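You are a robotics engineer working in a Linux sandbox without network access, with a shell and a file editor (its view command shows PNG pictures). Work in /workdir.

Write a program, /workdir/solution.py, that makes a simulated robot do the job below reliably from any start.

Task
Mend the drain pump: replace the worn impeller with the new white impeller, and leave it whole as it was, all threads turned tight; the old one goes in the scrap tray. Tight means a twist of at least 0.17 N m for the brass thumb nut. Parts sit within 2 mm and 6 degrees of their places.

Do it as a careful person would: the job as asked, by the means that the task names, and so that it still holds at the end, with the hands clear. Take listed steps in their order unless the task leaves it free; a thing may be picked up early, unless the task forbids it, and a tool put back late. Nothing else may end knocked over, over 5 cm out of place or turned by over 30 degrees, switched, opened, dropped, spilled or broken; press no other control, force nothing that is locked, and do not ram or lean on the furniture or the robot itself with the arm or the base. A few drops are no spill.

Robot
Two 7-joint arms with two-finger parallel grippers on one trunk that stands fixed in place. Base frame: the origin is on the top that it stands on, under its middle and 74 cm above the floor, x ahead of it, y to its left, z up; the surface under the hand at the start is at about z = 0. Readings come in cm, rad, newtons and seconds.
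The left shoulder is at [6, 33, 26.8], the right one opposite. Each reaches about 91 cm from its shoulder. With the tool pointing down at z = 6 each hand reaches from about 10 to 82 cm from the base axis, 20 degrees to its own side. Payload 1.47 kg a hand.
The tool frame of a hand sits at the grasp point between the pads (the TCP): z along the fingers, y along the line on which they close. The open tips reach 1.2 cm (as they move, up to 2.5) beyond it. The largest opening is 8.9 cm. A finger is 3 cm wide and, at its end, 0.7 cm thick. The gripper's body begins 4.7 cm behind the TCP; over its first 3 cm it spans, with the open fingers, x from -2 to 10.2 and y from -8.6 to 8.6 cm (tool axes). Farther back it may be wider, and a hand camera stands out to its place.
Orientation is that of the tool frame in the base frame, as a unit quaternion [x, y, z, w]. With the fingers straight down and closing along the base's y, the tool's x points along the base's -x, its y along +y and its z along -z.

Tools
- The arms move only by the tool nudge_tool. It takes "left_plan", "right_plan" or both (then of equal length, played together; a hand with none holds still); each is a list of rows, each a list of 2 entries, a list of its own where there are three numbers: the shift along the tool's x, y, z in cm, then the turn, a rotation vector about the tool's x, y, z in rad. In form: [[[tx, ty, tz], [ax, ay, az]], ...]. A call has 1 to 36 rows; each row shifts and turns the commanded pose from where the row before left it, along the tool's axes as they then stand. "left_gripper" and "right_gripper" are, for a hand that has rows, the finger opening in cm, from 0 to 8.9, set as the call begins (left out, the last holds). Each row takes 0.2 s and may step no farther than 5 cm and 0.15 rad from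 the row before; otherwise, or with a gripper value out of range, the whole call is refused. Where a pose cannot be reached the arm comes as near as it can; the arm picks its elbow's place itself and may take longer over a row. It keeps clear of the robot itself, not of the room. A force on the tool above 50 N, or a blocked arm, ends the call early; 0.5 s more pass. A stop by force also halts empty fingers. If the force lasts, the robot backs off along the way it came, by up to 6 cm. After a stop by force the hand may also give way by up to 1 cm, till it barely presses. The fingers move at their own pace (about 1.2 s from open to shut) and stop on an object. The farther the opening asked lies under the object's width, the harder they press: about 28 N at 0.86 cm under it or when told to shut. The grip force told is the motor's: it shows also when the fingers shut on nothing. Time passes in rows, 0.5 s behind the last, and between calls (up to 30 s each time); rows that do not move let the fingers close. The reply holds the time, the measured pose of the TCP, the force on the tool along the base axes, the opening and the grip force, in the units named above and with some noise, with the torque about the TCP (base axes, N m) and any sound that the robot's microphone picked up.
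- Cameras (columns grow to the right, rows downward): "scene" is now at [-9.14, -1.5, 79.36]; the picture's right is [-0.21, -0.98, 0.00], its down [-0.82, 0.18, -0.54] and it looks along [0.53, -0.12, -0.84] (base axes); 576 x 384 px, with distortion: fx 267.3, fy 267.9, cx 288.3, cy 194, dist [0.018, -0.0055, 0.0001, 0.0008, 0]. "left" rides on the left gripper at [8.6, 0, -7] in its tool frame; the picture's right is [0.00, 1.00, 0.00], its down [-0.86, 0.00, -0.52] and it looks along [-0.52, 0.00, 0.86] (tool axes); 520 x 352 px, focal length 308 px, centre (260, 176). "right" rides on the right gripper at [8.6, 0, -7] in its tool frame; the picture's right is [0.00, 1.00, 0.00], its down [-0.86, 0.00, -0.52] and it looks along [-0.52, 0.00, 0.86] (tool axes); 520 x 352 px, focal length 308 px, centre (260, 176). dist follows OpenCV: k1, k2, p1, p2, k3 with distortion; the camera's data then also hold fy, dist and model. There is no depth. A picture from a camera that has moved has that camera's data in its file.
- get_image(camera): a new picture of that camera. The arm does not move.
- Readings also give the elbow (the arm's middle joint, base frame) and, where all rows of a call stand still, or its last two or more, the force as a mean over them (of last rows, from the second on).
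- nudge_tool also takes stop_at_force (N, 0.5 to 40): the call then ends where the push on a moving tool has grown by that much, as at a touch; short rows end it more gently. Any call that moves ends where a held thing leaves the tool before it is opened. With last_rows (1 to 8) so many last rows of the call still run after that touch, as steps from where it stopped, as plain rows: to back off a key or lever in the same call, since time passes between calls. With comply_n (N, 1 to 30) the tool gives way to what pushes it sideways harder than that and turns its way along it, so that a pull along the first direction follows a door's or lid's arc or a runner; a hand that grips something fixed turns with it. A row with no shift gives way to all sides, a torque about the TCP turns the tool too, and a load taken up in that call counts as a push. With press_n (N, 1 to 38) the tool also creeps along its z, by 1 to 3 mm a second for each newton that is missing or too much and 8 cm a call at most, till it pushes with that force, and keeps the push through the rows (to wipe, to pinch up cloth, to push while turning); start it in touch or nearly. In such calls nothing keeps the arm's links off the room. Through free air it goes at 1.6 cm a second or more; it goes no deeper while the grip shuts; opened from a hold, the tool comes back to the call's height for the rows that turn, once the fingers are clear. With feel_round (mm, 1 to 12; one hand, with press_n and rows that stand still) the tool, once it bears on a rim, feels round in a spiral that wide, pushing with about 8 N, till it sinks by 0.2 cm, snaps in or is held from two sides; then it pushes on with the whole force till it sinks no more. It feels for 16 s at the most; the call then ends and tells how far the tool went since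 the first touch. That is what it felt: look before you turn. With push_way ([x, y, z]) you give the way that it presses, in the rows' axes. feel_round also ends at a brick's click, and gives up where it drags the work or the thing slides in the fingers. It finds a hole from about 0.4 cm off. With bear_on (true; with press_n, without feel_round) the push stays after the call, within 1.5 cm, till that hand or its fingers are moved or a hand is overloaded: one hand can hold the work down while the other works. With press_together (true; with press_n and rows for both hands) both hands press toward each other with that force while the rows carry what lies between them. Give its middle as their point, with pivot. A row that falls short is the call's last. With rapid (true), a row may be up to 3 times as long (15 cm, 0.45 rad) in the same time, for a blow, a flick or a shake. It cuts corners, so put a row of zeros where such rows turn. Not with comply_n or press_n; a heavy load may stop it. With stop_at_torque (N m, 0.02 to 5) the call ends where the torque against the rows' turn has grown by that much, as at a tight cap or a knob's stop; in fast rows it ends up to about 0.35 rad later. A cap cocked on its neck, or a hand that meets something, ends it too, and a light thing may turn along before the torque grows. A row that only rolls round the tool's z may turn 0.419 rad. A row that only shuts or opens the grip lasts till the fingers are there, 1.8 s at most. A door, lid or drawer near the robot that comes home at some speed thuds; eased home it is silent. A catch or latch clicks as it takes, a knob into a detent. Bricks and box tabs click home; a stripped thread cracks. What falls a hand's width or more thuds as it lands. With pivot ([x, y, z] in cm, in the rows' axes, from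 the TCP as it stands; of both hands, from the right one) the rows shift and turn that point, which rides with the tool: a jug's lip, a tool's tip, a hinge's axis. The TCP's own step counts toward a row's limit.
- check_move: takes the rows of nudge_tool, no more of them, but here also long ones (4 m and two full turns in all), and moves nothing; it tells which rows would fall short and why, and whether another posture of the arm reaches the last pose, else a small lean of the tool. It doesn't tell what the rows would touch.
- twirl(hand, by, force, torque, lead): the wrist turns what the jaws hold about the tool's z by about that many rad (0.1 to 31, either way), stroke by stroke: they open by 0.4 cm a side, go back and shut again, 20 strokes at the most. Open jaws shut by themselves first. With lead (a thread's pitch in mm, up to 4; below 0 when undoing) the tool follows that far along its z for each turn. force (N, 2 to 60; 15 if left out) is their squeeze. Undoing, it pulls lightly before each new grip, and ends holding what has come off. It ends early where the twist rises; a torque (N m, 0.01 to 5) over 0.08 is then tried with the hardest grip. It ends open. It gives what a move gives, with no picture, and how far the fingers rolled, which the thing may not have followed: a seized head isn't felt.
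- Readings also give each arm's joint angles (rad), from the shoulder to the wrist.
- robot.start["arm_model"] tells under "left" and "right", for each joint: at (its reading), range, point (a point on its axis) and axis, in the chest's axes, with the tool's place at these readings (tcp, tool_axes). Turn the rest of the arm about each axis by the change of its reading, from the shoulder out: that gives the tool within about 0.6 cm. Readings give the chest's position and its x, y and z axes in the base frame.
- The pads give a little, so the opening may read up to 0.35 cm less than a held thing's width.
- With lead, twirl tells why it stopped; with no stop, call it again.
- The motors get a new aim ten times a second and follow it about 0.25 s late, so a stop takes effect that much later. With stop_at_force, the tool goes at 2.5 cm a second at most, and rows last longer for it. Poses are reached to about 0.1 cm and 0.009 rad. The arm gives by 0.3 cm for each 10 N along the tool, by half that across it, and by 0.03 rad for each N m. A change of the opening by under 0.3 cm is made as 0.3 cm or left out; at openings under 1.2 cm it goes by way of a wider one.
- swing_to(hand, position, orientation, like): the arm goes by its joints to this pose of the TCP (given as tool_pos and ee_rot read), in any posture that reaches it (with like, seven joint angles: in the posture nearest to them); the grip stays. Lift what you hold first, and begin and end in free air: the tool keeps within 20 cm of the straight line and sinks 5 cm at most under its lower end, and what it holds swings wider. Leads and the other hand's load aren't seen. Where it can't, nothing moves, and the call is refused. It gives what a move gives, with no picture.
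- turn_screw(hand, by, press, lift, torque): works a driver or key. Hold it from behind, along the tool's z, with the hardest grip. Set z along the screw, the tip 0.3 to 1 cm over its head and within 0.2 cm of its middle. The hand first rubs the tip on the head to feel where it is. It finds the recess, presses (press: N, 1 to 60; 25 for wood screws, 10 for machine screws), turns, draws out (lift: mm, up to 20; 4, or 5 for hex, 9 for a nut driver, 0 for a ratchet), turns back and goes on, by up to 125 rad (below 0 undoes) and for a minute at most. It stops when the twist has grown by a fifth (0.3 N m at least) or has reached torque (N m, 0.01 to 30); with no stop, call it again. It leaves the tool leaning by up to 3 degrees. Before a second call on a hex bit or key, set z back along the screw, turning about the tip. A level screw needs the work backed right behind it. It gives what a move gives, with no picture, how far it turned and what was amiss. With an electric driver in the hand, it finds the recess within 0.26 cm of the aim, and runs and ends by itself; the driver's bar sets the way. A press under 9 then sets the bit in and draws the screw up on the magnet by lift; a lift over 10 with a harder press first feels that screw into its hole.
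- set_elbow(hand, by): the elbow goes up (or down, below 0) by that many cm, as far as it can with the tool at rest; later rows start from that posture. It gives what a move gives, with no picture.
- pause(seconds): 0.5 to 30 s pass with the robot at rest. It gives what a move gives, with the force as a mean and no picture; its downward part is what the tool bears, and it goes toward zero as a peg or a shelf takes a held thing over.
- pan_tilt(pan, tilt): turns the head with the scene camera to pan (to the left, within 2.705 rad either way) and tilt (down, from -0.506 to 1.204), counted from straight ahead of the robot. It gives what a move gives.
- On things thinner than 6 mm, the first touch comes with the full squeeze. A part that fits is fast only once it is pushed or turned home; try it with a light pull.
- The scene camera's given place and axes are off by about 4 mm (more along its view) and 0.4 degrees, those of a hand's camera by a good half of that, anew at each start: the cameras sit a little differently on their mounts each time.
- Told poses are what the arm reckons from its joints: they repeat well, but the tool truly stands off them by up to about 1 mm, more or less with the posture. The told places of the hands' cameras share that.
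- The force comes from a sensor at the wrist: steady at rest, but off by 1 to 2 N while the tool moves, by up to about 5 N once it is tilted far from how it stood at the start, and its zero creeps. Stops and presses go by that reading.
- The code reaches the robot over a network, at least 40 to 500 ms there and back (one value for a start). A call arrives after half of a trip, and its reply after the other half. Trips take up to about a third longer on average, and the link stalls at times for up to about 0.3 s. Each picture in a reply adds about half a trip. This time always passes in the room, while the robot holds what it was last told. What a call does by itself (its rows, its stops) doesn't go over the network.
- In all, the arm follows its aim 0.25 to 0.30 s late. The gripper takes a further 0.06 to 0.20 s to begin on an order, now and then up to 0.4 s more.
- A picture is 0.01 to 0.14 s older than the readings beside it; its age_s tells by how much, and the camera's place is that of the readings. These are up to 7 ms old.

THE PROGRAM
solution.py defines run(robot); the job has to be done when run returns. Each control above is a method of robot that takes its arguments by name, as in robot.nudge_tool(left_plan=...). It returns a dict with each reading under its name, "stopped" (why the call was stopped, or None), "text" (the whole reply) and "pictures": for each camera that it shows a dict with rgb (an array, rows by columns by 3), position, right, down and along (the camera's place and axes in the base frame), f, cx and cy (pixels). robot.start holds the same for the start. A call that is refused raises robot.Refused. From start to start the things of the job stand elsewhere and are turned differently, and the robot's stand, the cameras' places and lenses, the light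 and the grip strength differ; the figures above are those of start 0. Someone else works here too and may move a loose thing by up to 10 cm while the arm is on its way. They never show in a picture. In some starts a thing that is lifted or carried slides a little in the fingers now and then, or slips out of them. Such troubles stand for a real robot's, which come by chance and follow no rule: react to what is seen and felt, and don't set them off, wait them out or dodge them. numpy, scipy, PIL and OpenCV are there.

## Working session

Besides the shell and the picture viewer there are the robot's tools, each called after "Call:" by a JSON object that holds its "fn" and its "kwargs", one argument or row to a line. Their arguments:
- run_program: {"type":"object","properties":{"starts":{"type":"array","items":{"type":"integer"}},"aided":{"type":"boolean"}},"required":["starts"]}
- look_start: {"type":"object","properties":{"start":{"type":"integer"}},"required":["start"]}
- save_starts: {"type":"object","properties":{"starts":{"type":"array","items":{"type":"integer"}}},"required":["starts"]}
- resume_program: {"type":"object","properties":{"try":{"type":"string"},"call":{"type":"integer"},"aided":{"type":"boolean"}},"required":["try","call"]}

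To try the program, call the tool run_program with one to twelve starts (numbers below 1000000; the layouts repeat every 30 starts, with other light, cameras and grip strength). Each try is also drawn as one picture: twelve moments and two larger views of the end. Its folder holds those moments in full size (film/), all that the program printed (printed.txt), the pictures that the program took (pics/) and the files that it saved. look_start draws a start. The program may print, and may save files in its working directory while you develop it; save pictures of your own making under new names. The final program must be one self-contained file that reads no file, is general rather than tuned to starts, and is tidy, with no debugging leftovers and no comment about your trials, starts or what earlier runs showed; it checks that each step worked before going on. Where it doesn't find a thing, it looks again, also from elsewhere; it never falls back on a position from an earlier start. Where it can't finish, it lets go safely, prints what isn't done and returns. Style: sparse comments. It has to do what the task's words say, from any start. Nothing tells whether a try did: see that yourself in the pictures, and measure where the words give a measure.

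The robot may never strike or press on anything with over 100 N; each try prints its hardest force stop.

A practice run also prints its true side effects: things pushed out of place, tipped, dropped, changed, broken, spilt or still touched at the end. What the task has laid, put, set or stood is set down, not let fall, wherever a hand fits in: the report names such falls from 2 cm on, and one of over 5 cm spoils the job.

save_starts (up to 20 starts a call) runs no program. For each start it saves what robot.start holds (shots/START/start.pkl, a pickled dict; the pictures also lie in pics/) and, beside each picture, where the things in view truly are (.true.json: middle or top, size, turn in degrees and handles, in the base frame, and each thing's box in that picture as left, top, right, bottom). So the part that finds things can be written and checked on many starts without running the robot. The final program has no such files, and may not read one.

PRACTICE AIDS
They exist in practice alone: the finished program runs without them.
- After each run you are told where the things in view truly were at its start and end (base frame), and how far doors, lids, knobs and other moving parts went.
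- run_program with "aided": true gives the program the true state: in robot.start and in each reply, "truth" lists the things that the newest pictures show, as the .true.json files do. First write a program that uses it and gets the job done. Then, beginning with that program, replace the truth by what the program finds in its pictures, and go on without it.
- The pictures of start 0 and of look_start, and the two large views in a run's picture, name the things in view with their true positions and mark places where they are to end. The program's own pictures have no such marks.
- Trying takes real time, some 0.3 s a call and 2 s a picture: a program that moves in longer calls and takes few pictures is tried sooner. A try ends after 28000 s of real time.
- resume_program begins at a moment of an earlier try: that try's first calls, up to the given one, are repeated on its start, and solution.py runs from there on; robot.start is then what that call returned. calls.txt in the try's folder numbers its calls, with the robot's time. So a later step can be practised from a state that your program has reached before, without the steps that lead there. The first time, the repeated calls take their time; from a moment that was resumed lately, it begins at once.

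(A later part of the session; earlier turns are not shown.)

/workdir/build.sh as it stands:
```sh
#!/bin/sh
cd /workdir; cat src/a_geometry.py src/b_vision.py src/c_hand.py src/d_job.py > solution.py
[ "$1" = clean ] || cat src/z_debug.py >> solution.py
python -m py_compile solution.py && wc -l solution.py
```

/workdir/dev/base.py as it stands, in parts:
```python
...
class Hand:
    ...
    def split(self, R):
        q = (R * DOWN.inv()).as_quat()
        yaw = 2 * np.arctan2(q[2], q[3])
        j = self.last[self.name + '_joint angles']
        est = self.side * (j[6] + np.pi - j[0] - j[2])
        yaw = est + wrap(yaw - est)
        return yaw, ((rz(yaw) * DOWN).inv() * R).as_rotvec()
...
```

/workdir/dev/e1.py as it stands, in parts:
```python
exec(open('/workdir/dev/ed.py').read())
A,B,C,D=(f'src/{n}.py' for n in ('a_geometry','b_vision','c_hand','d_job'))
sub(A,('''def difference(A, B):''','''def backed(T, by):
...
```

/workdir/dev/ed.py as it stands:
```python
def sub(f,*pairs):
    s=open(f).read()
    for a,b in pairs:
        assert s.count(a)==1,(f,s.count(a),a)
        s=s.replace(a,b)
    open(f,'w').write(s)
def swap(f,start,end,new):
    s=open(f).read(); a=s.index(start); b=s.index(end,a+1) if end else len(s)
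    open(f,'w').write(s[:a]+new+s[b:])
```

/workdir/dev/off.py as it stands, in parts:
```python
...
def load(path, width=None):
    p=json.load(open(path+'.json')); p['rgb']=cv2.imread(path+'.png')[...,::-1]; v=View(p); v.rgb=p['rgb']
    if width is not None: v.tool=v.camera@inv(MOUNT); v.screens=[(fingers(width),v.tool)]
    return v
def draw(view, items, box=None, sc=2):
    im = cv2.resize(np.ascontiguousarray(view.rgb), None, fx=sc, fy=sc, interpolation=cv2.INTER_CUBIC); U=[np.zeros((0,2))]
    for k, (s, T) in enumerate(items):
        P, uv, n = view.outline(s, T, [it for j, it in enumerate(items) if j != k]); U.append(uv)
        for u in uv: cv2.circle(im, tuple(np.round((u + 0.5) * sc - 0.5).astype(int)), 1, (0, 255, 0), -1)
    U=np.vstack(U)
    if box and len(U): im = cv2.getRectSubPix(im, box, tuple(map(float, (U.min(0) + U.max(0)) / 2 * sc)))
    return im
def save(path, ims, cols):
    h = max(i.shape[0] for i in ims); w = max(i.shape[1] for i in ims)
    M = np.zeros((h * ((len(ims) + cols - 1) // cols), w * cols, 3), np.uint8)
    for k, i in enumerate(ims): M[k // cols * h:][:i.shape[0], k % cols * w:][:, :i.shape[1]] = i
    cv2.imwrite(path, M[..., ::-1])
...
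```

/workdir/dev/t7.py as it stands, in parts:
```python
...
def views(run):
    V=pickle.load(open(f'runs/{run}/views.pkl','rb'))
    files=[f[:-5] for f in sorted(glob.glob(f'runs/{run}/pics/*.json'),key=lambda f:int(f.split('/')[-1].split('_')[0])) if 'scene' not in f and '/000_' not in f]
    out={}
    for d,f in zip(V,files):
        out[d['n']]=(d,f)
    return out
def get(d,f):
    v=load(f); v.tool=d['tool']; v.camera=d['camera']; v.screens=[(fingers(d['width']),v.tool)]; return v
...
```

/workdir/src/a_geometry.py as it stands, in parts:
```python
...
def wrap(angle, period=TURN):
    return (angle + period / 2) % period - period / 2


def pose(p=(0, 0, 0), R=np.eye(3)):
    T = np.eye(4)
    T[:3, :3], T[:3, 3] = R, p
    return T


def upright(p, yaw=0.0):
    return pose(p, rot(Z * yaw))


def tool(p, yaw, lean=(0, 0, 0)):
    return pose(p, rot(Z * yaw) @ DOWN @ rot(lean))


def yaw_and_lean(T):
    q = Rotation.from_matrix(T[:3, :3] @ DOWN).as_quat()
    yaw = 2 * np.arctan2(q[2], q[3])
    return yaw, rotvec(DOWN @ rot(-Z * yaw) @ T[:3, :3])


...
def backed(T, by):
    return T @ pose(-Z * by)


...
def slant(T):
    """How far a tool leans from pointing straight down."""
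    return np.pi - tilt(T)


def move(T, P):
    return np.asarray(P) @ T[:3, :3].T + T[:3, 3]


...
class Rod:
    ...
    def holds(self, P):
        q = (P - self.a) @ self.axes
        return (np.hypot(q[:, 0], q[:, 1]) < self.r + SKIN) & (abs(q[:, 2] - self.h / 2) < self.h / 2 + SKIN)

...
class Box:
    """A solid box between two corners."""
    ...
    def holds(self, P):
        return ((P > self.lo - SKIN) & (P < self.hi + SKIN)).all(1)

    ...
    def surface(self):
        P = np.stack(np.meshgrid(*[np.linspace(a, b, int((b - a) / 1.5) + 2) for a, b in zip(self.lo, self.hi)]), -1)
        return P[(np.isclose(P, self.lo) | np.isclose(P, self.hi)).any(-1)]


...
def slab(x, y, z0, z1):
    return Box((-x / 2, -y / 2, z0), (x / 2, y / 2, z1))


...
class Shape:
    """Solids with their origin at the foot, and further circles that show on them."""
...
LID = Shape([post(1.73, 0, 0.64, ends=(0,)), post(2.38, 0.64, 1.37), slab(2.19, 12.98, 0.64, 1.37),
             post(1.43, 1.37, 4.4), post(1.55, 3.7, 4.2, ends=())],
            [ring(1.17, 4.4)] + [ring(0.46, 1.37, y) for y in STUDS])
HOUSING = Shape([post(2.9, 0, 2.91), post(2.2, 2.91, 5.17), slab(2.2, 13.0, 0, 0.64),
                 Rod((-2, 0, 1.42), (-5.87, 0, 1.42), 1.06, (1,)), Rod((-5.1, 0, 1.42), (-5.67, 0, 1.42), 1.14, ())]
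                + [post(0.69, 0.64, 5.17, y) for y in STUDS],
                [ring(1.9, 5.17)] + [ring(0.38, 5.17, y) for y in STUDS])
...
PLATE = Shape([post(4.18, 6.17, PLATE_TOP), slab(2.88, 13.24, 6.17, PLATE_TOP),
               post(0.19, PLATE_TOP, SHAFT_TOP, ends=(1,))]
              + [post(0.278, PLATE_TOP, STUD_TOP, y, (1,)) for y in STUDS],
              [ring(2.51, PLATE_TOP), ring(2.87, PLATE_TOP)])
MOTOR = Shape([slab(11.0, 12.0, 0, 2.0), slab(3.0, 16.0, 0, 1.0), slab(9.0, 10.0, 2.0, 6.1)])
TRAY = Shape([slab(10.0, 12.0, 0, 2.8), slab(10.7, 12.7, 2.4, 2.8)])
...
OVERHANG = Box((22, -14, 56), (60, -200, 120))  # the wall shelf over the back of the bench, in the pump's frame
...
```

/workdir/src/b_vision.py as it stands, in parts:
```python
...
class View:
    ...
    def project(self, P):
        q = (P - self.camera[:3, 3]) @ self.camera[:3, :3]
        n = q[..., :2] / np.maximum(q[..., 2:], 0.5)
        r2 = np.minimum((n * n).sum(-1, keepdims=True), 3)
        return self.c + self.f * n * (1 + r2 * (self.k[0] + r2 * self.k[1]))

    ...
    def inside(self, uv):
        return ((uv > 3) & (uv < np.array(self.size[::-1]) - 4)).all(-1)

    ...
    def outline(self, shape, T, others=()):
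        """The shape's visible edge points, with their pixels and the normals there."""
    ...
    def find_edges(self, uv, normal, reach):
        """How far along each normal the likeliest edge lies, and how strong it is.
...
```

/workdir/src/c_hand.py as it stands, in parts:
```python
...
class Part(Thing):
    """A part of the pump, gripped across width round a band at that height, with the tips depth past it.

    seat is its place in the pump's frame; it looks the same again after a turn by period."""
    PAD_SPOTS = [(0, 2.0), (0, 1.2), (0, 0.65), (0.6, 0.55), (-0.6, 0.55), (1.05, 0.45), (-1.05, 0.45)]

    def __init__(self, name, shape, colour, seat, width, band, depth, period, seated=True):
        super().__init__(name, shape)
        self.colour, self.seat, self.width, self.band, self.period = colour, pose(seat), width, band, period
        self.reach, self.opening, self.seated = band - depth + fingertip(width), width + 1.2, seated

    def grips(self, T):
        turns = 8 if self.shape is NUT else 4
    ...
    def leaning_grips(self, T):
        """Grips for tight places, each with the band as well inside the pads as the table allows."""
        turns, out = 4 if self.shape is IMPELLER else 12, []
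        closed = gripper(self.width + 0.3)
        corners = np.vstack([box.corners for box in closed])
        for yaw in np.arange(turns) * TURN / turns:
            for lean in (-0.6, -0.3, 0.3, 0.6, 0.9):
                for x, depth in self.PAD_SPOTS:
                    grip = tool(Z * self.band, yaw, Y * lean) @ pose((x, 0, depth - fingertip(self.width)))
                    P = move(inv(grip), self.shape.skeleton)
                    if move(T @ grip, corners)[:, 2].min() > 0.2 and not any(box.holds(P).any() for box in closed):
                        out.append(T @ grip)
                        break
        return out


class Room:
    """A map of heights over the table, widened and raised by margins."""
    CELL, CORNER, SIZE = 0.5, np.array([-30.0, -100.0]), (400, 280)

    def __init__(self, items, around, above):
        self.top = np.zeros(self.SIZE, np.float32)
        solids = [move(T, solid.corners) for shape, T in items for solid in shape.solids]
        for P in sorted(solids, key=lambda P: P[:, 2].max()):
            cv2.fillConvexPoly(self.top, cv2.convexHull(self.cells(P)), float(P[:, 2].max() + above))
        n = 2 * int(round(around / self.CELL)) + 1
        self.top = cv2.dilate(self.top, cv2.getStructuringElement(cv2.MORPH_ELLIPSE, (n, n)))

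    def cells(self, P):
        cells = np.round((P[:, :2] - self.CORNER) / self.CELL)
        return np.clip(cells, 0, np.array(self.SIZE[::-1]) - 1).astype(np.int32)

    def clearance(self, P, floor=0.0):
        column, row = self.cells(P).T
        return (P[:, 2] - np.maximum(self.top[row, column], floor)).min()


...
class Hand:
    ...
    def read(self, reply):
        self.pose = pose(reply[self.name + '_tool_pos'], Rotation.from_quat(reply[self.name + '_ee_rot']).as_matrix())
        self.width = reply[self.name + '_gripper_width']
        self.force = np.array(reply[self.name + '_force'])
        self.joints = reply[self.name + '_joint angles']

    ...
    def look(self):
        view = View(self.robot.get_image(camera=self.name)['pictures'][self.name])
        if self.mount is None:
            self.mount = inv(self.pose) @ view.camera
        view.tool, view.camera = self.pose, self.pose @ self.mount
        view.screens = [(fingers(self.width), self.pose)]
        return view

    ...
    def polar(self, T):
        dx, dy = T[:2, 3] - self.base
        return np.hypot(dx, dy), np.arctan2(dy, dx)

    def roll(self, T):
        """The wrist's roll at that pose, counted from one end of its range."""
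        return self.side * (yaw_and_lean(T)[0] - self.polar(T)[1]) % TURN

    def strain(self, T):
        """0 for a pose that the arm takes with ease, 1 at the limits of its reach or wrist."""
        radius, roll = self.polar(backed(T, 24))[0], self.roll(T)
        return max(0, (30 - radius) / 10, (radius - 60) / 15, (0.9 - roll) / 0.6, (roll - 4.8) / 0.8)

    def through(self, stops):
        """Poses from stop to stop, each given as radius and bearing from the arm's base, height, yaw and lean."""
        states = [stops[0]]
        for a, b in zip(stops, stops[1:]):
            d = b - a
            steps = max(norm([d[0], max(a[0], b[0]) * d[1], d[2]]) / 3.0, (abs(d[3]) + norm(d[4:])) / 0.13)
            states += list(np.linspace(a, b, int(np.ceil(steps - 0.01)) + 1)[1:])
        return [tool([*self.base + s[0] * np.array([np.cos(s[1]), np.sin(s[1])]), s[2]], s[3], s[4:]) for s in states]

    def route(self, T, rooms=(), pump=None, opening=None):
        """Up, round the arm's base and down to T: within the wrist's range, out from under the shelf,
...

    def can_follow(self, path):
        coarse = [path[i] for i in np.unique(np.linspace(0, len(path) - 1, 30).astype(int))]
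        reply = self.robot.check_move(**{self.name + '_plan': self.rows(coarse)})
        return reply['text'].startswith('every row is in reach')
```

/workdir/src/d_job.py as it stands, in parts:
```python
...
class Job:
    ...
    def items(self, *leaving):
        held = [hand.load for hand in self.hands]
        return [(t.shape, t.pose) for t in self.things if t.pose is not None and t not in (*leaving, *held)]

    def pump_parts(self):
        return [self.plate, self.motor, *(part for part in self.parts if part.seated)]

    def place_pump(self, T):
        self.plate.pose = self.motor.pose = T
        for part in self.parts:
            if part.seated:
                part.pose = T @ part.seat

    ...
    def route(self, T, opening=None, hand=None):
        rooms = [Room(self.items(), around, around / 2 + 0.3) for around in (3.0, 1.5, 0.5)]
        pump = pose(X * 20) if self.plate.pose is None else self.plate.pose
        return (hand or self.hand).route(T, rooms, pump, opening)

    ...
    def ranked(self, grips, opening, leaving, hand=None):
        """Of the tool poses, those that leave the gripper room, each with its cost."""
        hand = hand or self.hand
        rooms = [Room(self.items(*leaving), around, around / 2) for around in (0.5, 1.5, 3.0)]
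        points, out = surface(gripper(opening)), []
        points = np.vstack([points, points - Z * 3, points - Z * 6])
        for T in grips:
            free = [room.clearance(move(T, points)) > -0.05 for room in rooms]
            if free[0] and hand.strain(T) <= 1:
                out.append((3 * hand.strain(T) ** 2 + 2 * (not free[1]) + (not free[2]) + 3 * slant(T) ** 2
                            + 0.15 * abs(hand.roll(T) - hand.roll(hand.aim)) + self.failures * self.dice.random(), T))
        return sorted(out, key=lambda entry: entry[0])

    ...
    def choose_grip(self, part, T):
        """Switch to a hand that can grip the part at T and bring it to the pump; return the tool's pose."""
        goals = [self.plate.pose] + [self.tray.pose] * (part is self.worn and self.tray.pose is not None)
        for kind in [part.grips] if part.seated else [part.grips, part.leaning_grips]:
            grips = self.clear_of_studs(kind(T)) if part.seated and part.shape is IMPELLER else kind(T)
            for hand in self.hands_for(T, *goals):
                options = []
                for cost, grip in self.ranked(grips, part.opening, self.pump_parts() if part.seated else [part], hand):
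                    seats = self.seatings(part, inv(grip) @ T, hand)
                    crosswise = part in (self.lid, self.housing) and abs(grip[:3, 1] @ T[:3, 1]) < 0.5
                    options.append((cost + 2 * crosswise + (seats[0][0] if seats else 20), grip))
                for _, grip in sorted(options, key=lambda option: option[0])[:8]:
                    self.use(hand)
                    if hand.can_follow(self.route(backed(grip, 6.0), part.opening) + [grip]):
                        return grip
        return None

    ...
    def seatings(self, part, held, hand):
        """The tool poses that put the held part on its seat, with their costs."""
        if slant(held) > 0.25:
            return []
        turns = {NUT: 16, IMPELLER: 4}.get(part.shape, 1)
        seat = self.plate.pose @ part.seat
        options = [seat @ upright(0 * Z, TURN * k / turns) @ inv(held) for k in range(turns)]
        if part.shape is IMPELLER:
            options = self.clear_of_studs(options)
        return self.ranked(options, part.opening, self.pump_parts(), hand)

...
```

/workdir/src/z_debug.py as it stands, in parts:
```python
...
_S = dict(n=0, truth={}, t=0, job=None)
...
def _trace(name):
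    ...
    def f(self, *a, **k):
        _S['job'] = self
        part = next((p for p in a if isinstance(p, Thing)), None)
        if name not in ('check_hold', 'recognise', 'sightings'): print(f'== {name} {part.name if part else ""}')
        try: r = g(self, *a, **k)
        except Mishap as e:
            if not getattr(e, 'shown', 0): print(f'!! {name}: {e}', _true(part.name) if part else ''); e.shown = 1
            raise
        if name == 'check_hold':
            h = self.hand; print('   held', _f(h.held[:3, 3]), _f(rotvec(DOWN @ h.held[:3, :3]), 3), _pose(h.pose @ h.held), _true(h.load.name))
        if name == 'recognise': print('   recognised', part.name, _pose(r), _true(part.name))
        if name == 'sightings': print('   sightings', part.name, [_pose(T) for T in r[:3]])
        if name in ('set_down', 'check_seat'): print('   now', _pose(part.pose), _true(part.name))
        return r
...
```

```bash
cd /workdir && cat > dev/t10.py <<'EOF'
exec(open('/workdir/dev/off.py').read())
import pickle,time
class R:
    start=pickle.load(open('shots/2/start.pkl','rb'))
    def check_move(self,**k): return {'text':'every row is in reach'}
def show(path): print('   ',len(path),[np.round(T[:3,3]).astype(int).tolist() for T in path[::max(1,len(path)//8)]+path[-1:]])
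def setup(pump,leaf,tray):
    j=Job(R()); P=pose((*pump,0)); j.place_pump(P)
    for h in j.hands:
        show(j.route(tool((22, 64 * h.side, 38), 2.2 * h.side),hand=h))
        h.pump=P; h.aim=h.pose=tool((22, 64 * h.side, 38), 2.2 * h.side); h.joints=[1.09,0,0,0,0,0,2.2+1.09-np.pi-1.09*1] ; h.joints=[h.side*0+(-1.09),0,0,0,0,0,2.2-np.pi-1.09]
    j.leaflet.pose=upright((*leaf[:2],0),leaf[2]); j.tray.pose=pose((*tray,0)); j.hand=None
    j.use=lambda h: setattr(j,'hand',h)
    return j
if __name__=='__main__':
  for pump,leaf,tray,name,p,yaw in (((31.8,-10),(53,-0.5,0.07),(26,-42),'new',(22.6,33.6),0.1),((31.8,5),(63,7,0),(34,-25),'new',(30.7,17.6),0.64),((31.8,-5),(63,-20,0),(28,-27),'nut',(28.4,3.9),0),((21.8,0),(45.7,0,0),(32,-31),'new',(11.9,14.3),0.9),((36.8,-10),(61.3,-22.8,-0.09),(32,-40),'new',(52.2,5.6),0.1),((31.8,-5),(63,-20,0),(28,-27),'nut',(38.8,-5),0),((31.8,-5),(63,-20,0),(28,-27),'nut',(24.7,-5),0)):
    j=setup(pump,leaf,tray); part=j.new if name=='new' else j.nuts[1]; part.seated=False; T=part.pose=upright((*p,0),yaw)
    t=time.time(); g=j.choose_grip(part,T); print(name,p,'%.1fs'%(time.time()-t), g is not None and (j.hand.name,np.round(g[:3,3],1),[np.round(x,2) for x in yaw_and_lean(g)]))
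    if g is not None: show(j.route(backed(g,6),part.opening))
EOF
python3 dev/t10.py
```

```text
    25 [[37, 6, 31], [35, 12, 32], [39, 20, 33], [41, 28, 33], [41, 37, 34], [39, 45, 35], [35, 53, 36], [29, 59, 37], [22, 64, 38], [22, 64, 38]]
    17 [[37, -30, 38], [38, -35, 38], [38, -40, 38], [37, -44, 38], [35, -49, 38], [33, -53, 38], [30, -57, 38], [26, -61, 38], [22, -64, 38], [22, -64, 38]]
new (22.6, 33.6) 0.1s ('right', array([22.6, 33.6,  2.6]), [np.float64(3.24), array([0., 0., 0.])])
    45 [[24, -63, 37], [35, -53, 34], [41, -40, 31], [41, -26, 27], [35, -13, 24], [25, -3, 21], [15, 5, 18], [19, 19, 18], [23, 34, 18], [23, 34, 9]]
    25 [[37, 6, 31], [35, 12, 32], [39, 20, 33], [41, 28, 33], [41, 37, 34], [39, 45, 35], [35, 53, 36], [29, 59, 37], [22, 64, 38], [22, 64, 38]]
    17 [[37, -30, 38], [38, -35, 38], [38, -40, 38], [37, -44, 38], [35, -49, 38], [33, -53, 38], [30, -57, 38], [26, -61, 38], [22, -64, 38], [22, -64, 38]]
new (30.7, 17.6) 0.1s ('right', array([31. , 17.3,  3.1]), [np.float64(-0.93), array([ 0. , -0.3,  0. ])])
    39 [[24, -63, 37], [33, -55, 35], [39, -46, 32], [41, -35, 29], [40, -24, 26], [36, -13, 23], [28, -5, 21], [22, 2, 19], [27, 13, 19], [30, 19, 14], [30, 19, 9]]
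    25 [[37, 6, 31], [35, 12, 32], [39, 20, 33], [41, 28, 33], [41, 37, 34], [39, 45, 35], [35, 53, 36], [29, 59, 37], [22, 64, 38], [22, 64, 38]]
    17 [[37, -30, 38], [38, -35, 38], [38, -40, 38], [37, -44, 38], [35, -49, 38], [33, -53, 38], [30, -57, 38], [26, -61, 38], [22, -64, 38], [22, -64, 38]]
nut (28.4, 3.9) 0.1s False
    25 [[37, 6, 31], [35, 12, 32], [39, 20, 33], [41, 28, 33], [41, 37, 34], [39, 45, 35], [35, 53, 36], [29, 59, 37], [22, 64, 38], [22, 64, 38]]
    17 [[37, -30, 38], [38, -35, 38], [38, -40, 38], [37, -44, 38], [35, -49, 38], [33, -53, 38], [30, -57, 38], [26, -61, 38], [22, -64, 38], [22, -64, 38]]
new (11.9, 14.3) 0.1s ('right', array([11.9, 14.3,  2.6]), [np.float64(-0.67), array([ 0.,  0., -0.])])
    52 [[22, -64, 41], [22, -57, 48], [33, -44, 48], [34, -26, 48], [25, -11, 48], [10, -4, 48], [12, 12, 48], [12, 14, 34], [12, 14, 17], [12, 14, 9]]
    25 [[37, 6, 31], [35, 12, 32], [39, 20, 33], [41, 28, 33], [41, 37, 34], [39, 45, 35], [35, 53, 36], [29, 59, 37], [22, 64, 38], [22, 64, 38]]
    17 [[37, -30, 38], [38, -35, 38], [38, -40, 38], [37, -44, 38], [35, -49, 38], [33, -53, 38], [30, -57, 38], [26, -61, 38], [22, -64, 38], [22, -64, 38]]
new (52.2, 5.6) 0.1s ('left', array([52.2,  5.6,  2.6]), [np.float64(-1.47), array([ 0.,  0., -0.])])
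    28 [[24, 63, 37], [30, 58, 33], [36, 52, 29], [39, 45, 25], [41, 38, 21], [42, 30, 17], [40, 22, 13], [37, 15, 9], [45, 10, 9], [52, 6, 9], [52, 6, 9]]
    25 [[37, 6, 31], [35, 12, 32], [39, 20, 33], [41, 28, 33], [41, 37, 34], [39, 45, 35], [35, 53, 36], [29, 59, 37], [22, 64, 38], [22, 64, 38]]
    17 [[37, -30, 38], [38, -35, 38], [38, -40, 38], [37, -44, 38], [35, -49, 38], [33, -53, 38], [30, -57, 38], [26, -61, 38], [22, -64, 38], [22, -64, 38]]
nut (38.8, -5) 0.1s False
    25 [[37, 6, 31], [35, 12, 32], [39, 20, 33], [41, 28, 33], [41, 37, 34], [39, 45, 35], [35, 53, 36], [29, 59, 37], [22, 64, 38], [22, 64, 38]]
    17 [[37, -30, 38], [38, -35, 38], [38, -40, 38], [37, -44, 38], [35, -49, 38], [33, -53, 38], [30, -57, 38], [26, -61, 38], [22, -64, 38], [22, -64, 38]]
nut (24.7, -5) 0.1s False
```

```bash
cd /workdir && cat > dev/e2.py <<'EOF'
exec(open('/workdir/dev/ed.py').read())
A,B,C,D=(f'src/{n}.py' for n in ('a_geometry','b_vision','c_hand','d_job'))
swap(C,'    def through(self','    def can_follow','''    def state(self, T):
        """A pose as radius and bearing from the arm's base, height, yaw within the wrist's range, and lean."""
        radius, bearing = self.polar(T)
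        return np.r_[radius, bearing, T[2, 3], bearing + self.side * self.roll(T), yaw_and_lean(T)[1]]

    def poses(self, states):
        return [tool([*self.base + s[0] * np.array([np.cos(s[1]), np.sin(s[1])]), s[2]], s[3], s[4:]) for s in states]

    @staticmethod
    def through(stops):
        states = [stops[0]]
        for a, b in zip(stops, stops[1:]):
            d = b - a
            steps = max(norm([d[0], max(a[0], b[0]) * d[1], d[2]]) / 3.5, (abs(d[3]) + norm(d[4:])) / 0.13)
            states += list(np.linspace(a, b, int(np.ceil(steps - 0.01)) + 1)[1:])
        return np.array(states)

    def route(self, T, rooms=(), pump=None, opening=None):
        """Round the arm's base to T, out from under the shelf, over the first of the rooms that needs no detour."""
        a, b = self.state(self.aim), self.state(T)
        wound = self.side * (self.joints[6] + np.pi - self.joints[0] - self.joints[2])
        a[3] = wound + wrap(a[3] - wound)
        if not rooms or norm((T - self.aim)[:2, 3]) < 1.5 and norm(b[3:] - a[3:]) < 0.3:
            return self.poses(self.through([a, b])[1:]) or [T]
        bulk, options = self.bulk(opening), []
        wrist = bulk[bulk[:, 2] < -29]
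        for radius, share in [(99, 0)] + [(r, s) for r in (44, 37, 30) for s in (0, 0.2, 0.4)]:
            stops = a + np.outer([0, share, 1 - share, 1], b - a)
            stops[1:3, 0] = np.minimum(stops[1:3, 0], radius)
            states = self.through(stops)
            clouds = [move(A, bulk) for A in self.poses(states)]
            apart = np.maximum(abs(np.subtract.outer(*[np.arange(len(states))] * 2)) - 1, 0)
            for rank, room in enumerate(rooms):
                least = states[:, 2] - [room.clearance(P, 6.0) for P in clouds]
                lifted = states.copy()
                lifted[:, 2] = np.maximum(states[:, 2], (least - 2.5 * apart).max(1))
                path = self.poses(self.through([a, *lifted, b])[1:])
                overhung = sum(OVERHANG.holds(move(inv(pump) @ A, wrist)).any() for A in path)
                options.append((len(path) + 6 * rank + 30 * overhung, path))
        return min(options, key=lambda option: option[0])[1]

''')
sub(C,("0.5, np.array([-30.0, -100.0]), (400, 280)","0.25, np.array([-20.0, -85.0]), (680, 440)"),
('''            for lean in (-0.6, -0.3, 0.3, 0.6, 0.9):''','''            for lean in (-0.6, -0.3, -0.12, 0, 0.12, 0.3, 0.6, 0.9):'''),
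('''                        out.append(T @ grip)
                        break
''','''                        out.append(T @ grip)
'''),
('''"""Grips for tight places, each with the band as well inside the pads as the table allows."""''','''"""Grips for tight places: leaning, or with the band near an edge of the pads."""'''),
("[(0, 2.0), (0, 1.2), (0, 0.65), (0.6, 0.55), (-0.6, 0.55), (1.05, 0.45), (-1.05, 0.45)]","[(0, 1.2), (0, 0.6), (0.95, 0.45), (-0.95, 0.45)]"))
sub(A,("int((b - a) / 1.5) + 2","int((b - a) / 1.2) + 2"))
sub(D,("for around in (3.0, 1.5, 0.5)]","for around in (3.0, 1.5, 0.25)]"),("for around in (0.5, 1.5, 3.0)]","for around in (0.25, 1.25, 3.0)]"),
("around / 2 + 0.3)","around / 2)"),
('''            free = [room.clearance(move(T, points)) > -0.05 for room in rooms]
            if free[0] and hand.strain(T) <= 1:
                out.append((3 * hand.strain(T) ** 2 + 2 * (not free[1]) + (not free[2]) + 3 * slant(T) ** 2
                            + 0.15 * abs(hand.roll(T) - hand.roll(hand.aim)) + self.failures * self.dice.random(), T))
''','''            strain, P = hand.strain(T), move(T, points)
            if strain <= 1 and rooms[0].clearance(P) > -0.05:
                cramp = 2 * (rooms[1].clearance(P) < -0.05) + (rooms[2].clearance(P) < -0.05)
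                out.append((3 * strain ** 2 + cramp + 3 * slant(T) ** 2 + 0.15 * abs(hand.roll(T) - hand.roll(hand.aim))
                            + self.failures * self.dice.random(), T))
'''),
('''        if slant(held) > 0.25:
            return []
''','''        if slant(held) > 0.25 or abs(move(held, Z * part.band)[0]) > 0.8:
            return []
'''),
("self.pump_parts() if part.seated else [part], hand):","self.pump_parts() if part.seated else [part], hand)[:12]:"))
EOF
python3 dev/e2.py && ./build.sh && sed -i 's/^        show(j.route(tool((22.*$/        pass/' dev/t10.py && python3 dev/t10.py
```

```text
1281 solution.py
new (22.6, 33.6) 0.2s ('right', array([22.6, 33.6,  2.6]), [np.float64(3.24), array([0., 0., 0.])])
    37 [[24, -62, 37], [30, -53, 33], [35, -42, 28], [36, -30, 23], [32, -18, 19], [27, -8, 19], [29, 3, 17], [29, 11, 13], [27, 21, 10], [23, 34, 9], [23, 34, 9]]
new (30.7, 17.6) 0.2s ('right', array([30.7, 17.6,  2.6]), [np.float64(2.21), array([0., 0., 0.])])
    34 [[25, -63, 37], [35, -55, 32], [41, -44, 27], [43, -31, 23], [40, -18, 18], [35, -7, 14], [35, 1, 19], [33, 12, 19], [31, 18, 11], [31, 18, 9]]
nut (28.4, 3.9) 0.2s False
new (11.9, 14.3) 0.2s ('right', array([11.9, 14.3,  2.6]), [np.float64(-0.67), array([ 0.,  0., -0.])])
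    35 [[24, -62, 37], [30, -52, 33], [35, -41, 28], [36, -28, 24], [31, -17, 23], [27, -12, 18], [23, -4, 19], [18, 7, 19], [13, 13, 13], [12, 14, 9]]
new (52.2, 5.6) 0.2s ('left', array([52.2,  5.6,  2.6]), [np.float64(-1.47), array([ 0.,  0., -0.])])
    25 [[24, 64, 37], [31, 61, 33], [38, 56, 30], [43, 50, 26], [47, 42, 22], [49, 33, 18], [49, 24, 15], [52, 15, 12], [52, 6, 9], [52, 6, 9]]
nut (38.8, -5) 0.2s ('right', array([40. , -5. ,  2.9]), [np.float64(3.14), array([ 0.  , -0.12,  0.  ])])
    24 [[24, -62, 37], [30, -55, 32], [33, -47, 28], [35, -39, 23], [37, -32, 19], [40, -25, 16], [42, -17, 13], [41, -8, 10], [41, -5, 9]]
nut (24.7, -5) 0.2s ('left', array([23.5, -5. ,  2.9]), [np.float64(0.0), array([ 0.  , -0.12,  0.  ])])
    29 [[24, 62, 37], [29, 54, 33], [33, 46, 29], [36, 37, 25], [35, 27, 21], [32, 19, 17], [29, 12, 16], [28, 6, 18], [24, -2, 18], [23, -5, 12], [23, -5, 9]]
```

```bash
cd /workdir && cat > dev/t9.py <<'EOF'
exec(open('/workdir/dev/t7.py').read().split("if __name__")[0])
ims=[]
run='022_start7'; W=views(run)
for n in list(W):
    d,f=W[n]
    if n in (242,250,252) or 252<n<262:
        v=get(d,f); P=d['things']['pump']; ims.append(draw(v,[(MOTOR,P),(PLATE,P)],box=(640,560),sc=2))
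run='022_start4'; W=views(run)
for n in (14,16,18,20):
    d,f=W[n]; v=get(d,f); P=d['things']['pump']; ims.append(draw(v,[(MOTOR,P),(PLATE,P)],box=(640,560),sc=2.5))
save('v/a.png',ims[:9],3)
EOF
python3 dev/t9.py
```

```text
(no output)
```

View /workdir/v/a.png

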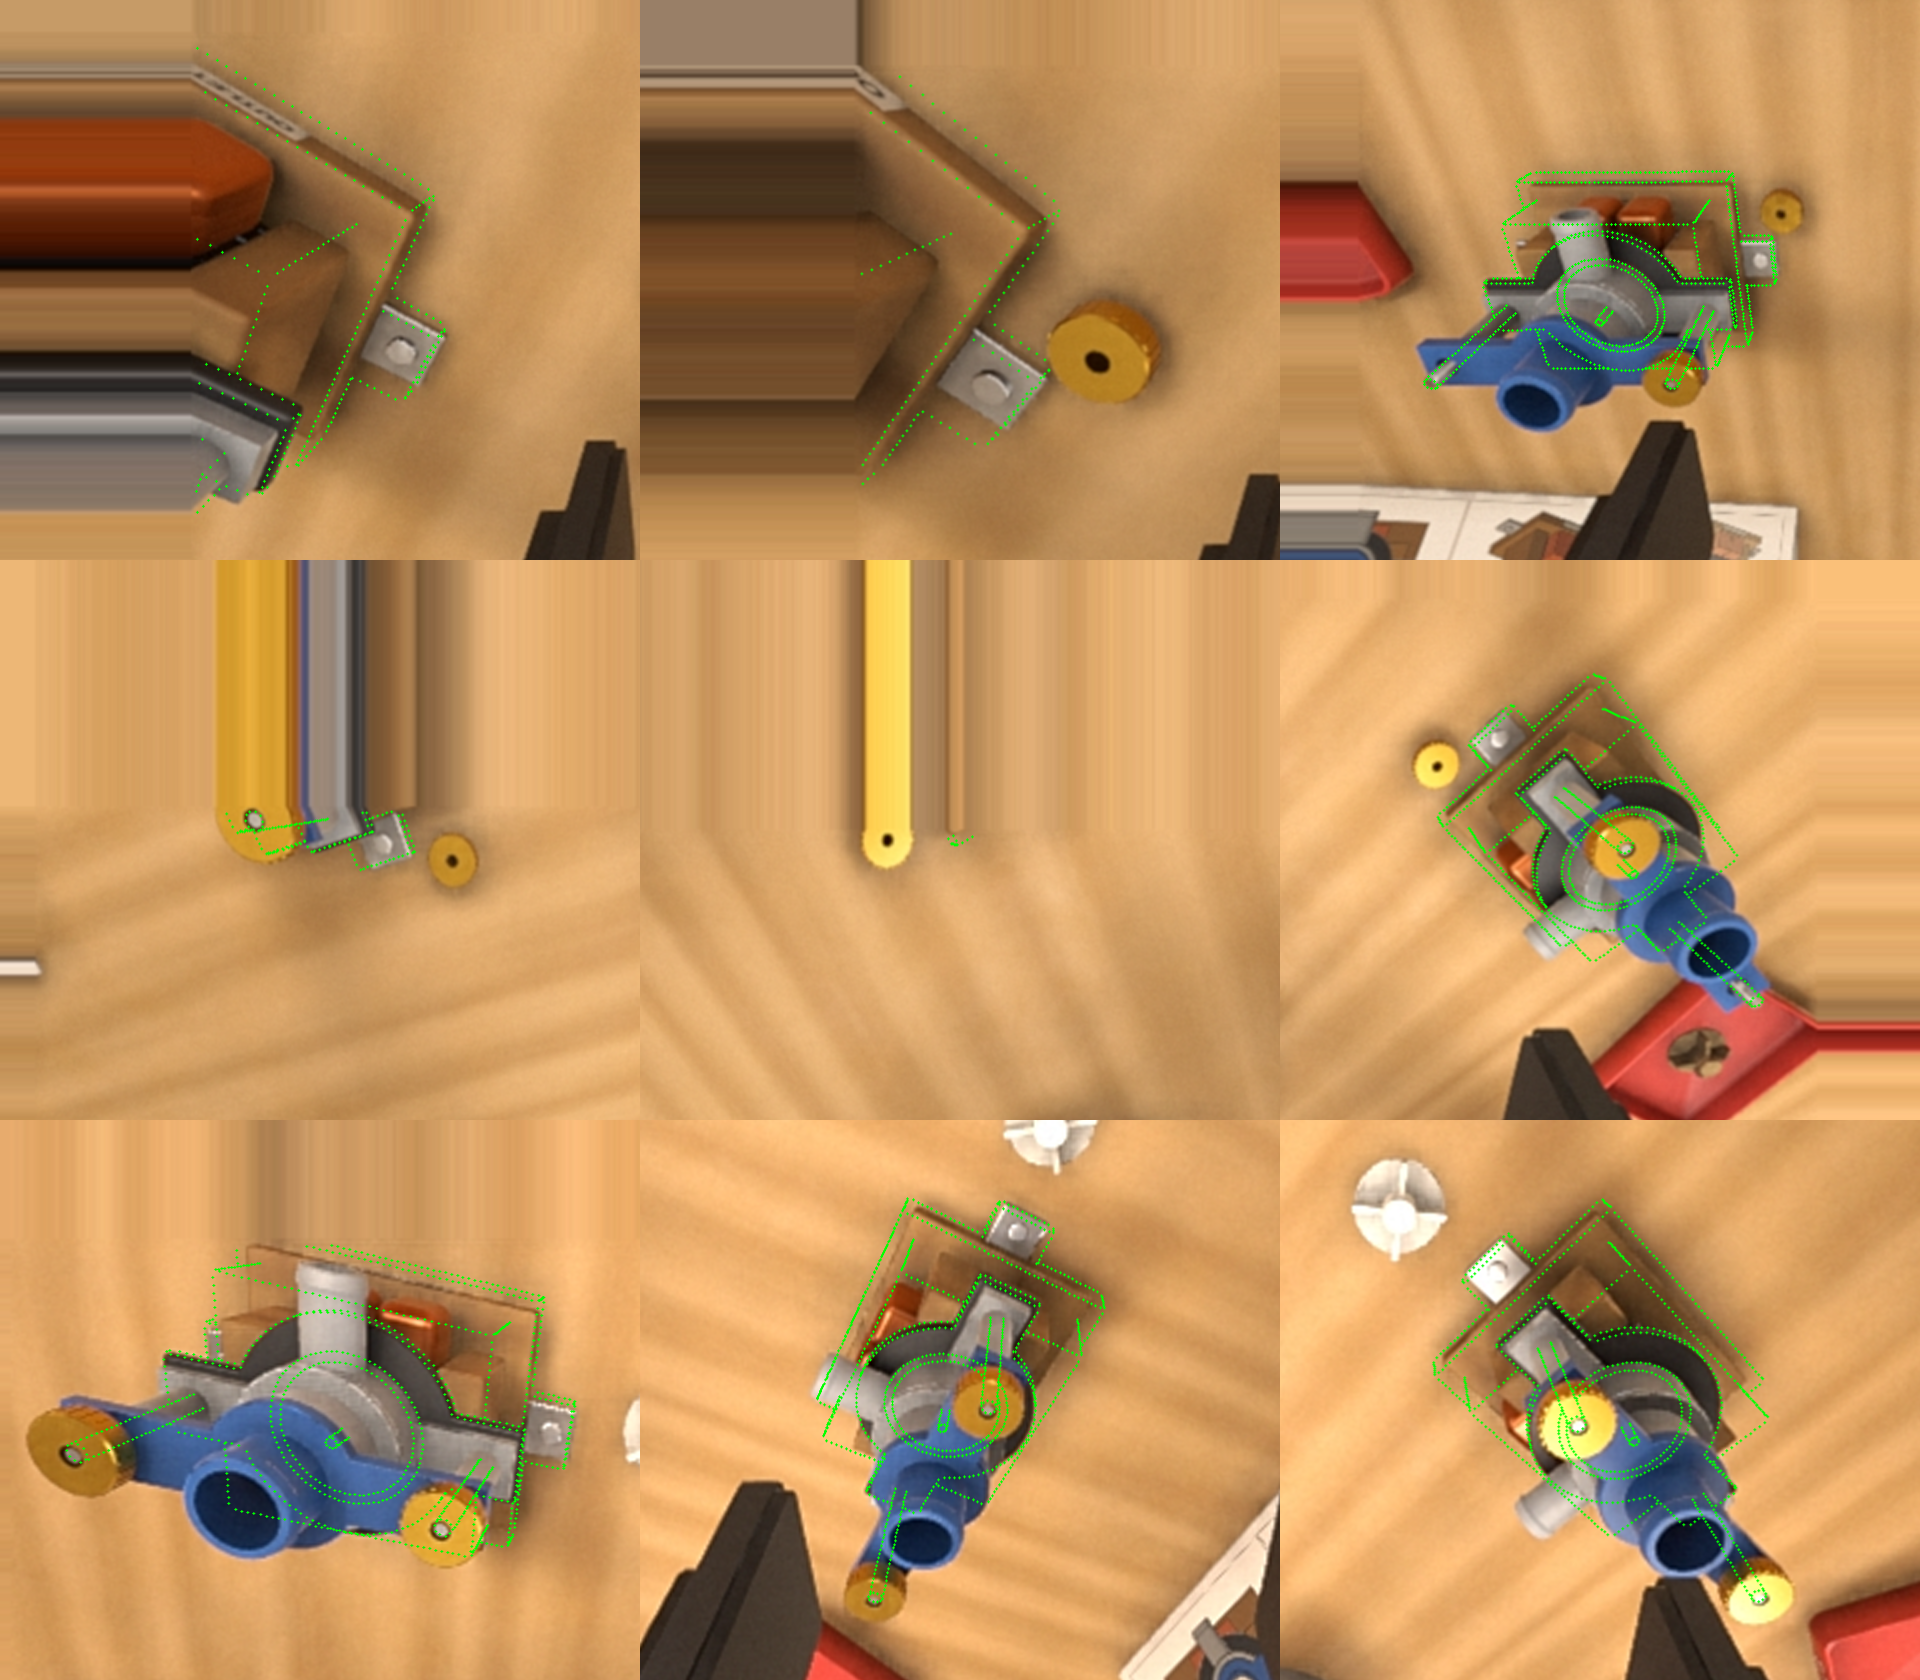

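```bash
cd /workdir && cat > dev/t9.py <<'EOF'
exec(open('/workdir/dev/t7.py').read().split("if __name__")[0])
from scipy.optimize import minimize
VV=[]
for run in ('022_start7','022_start4','022_start1','022_start5'):
    W=views(run)
    for n,(d,f) in W.items():
        P=d['things']['pump']
        if n>13 and not d['load'] and len(VV)<400:
            v=get(d,f)
            if v.inside(v.project(move(P,MOTOR.solids[0].corners))).sum()>=5: VV.append((v,P,[(s,d['things'][k]) for k,s in (('pump',PLATE),('lid',LID),('housing',HOUSING))]))
VV=VV[::max(1,len(VV)//24)]; print(len(VV))
def model(p): return Shape([Box((p[0],-p[2],0),(p[1],p[2],p[3])),slab(p[4],p[5],0,p[6]),slab(p[7],p[8],p[3],6.1)],gap=0.4)
def merit(p):
    s=model(p); t=0;n=0
    for v,P,o in VV:
        _,uv,nn=v.outline(s,P,o); sh,st=v.find_edges(uv,nn,2); t+=(st**2/(st**2+.05**2)*np.exp(-(sh/0.9)**2)).sum(); n+=len(st)
    return t/n
p=np.array([-5.2,5.2,5.8,1.7,2.3,16.1,0.3,4.6,9.8]); best=merit(p)
for step in (0.3,0.15,0.07):
  for _ in range(2):
    for k in range(len(p)):
        for s in (step,-step,2*step,-2*step):
            q=p.copy(); q[k]+=s
            if q[6]<0.05: continue
            m=merit(q)
            if m>best: best,p=m,q
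print(best,p.round(2))
save('v/a.png',[draw(v,[(model(p),P)]+o[:1],box=(560,500),sc=2.2) for v,P,o in VV[::3][:6]],3)
EOF
python3 dev/t9.py
```

```text
29
0.5479498385819377 [-4.97  4.97  5.95  1.09  2.23 16.4   0.3   5.86  9.66]
```

View /workdir/v/a.png

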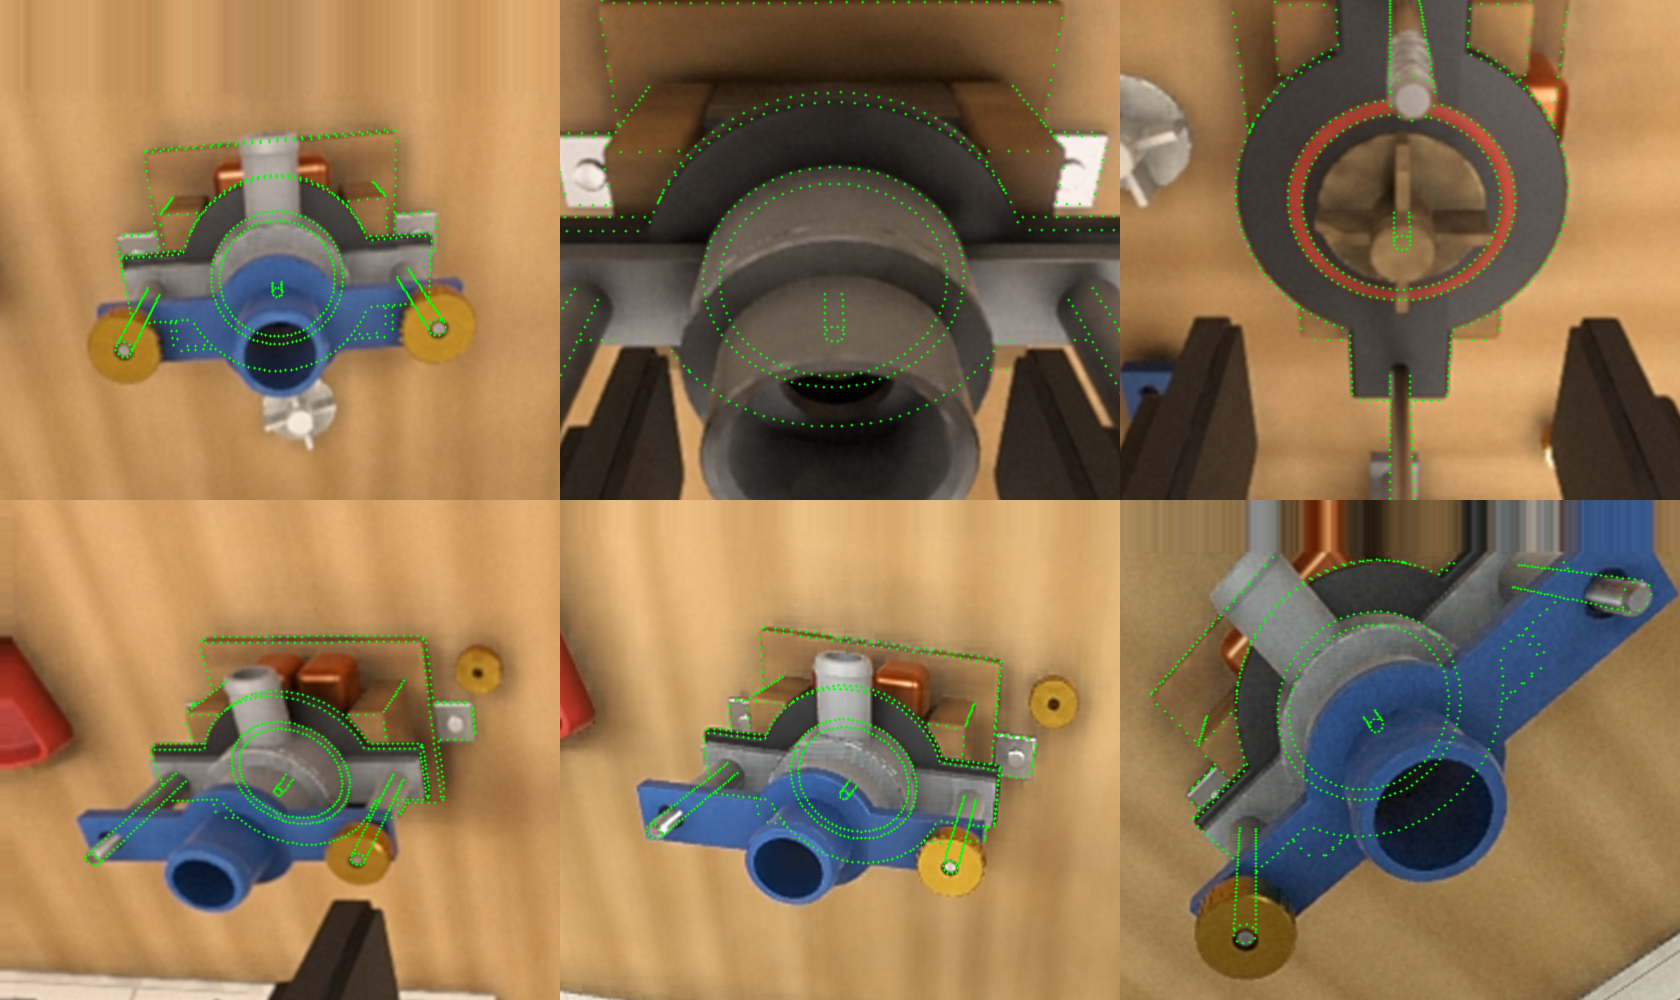

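```bash
cd /workdir && python3 - <<'EOF'
exec(open('/workdir/dev/ed.py').read())
sub('src/a_geometry.py',("MOTOR = Shape([slab(11.0, 12.0, 0, 2.0), slab(3.0, 16.0, 0, 1.0), slab(9.0, 10.0, 2.0, 6.1)])",
"""MOTOR = Shape([slab(9.94, 11.9, 0, 1.09), slab(2.23, 16.4, 0, 0.5), slab(5.86, 9.66, 1.09, 6.1),
               Box((-4.7, -2.8, 1.09), (0, 2.8, 5.0))])"""))
sub('src/z_debug.py',("""        except Mishap as e:
            if not""","""        except Mishap as e:
            if 'slipped' in str(e) and not getattr(e, 'shown', 0):
                self.hand.look(); print('   AFTER SLIP', [(t['name'], t.get('centre'), t.get('tilt')) for t in _S['truth']])
            if not"""))
EOF
./build.sh && python3 dev/t10.py | grep -v "^  "
```

```text
1284 solution.py
new (22.6, 33.6) 0.2s ('right', array([22.6, 33.6,  2.6]), [np.float64(3.24), array([0., 0., 0.])])
new (30.7, 17.6) 0.2s ('right', array([30.7, 17.6,  2.6]), [np.float64(2.21), array([0., 0., 0.])])
nut (28.4, 3.9) 0.2s ('right', array([28.2,  4.2,  3.2]), [np.float64(-1.05), array([-0. , -0.6, -0. ])])
new (11.9, 14.3) 0.2s ('right', array([11.9, 14.3,  2.6]), [np.float64(-0.67), array([ 0.,  0., -0.])])
new (52.2, 5.6) 0.2s ('left', array([52.2,  5.6,  2.6]), [np.float64(-1.47), array([ 0.,  0., -0.])])
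nut (38.8, -5) 0.2s ('right', array([40. , -5. ,  2.9]), [np.float64(3.14), array([ 0.  , -0.12,  0.  ])])
nut (24.7, -5) 0.2s ('left', array([23.5, -5. ,  2.9]), [np.float64(0.0), array([ 0.  , -0.12,  0.  ])])
```

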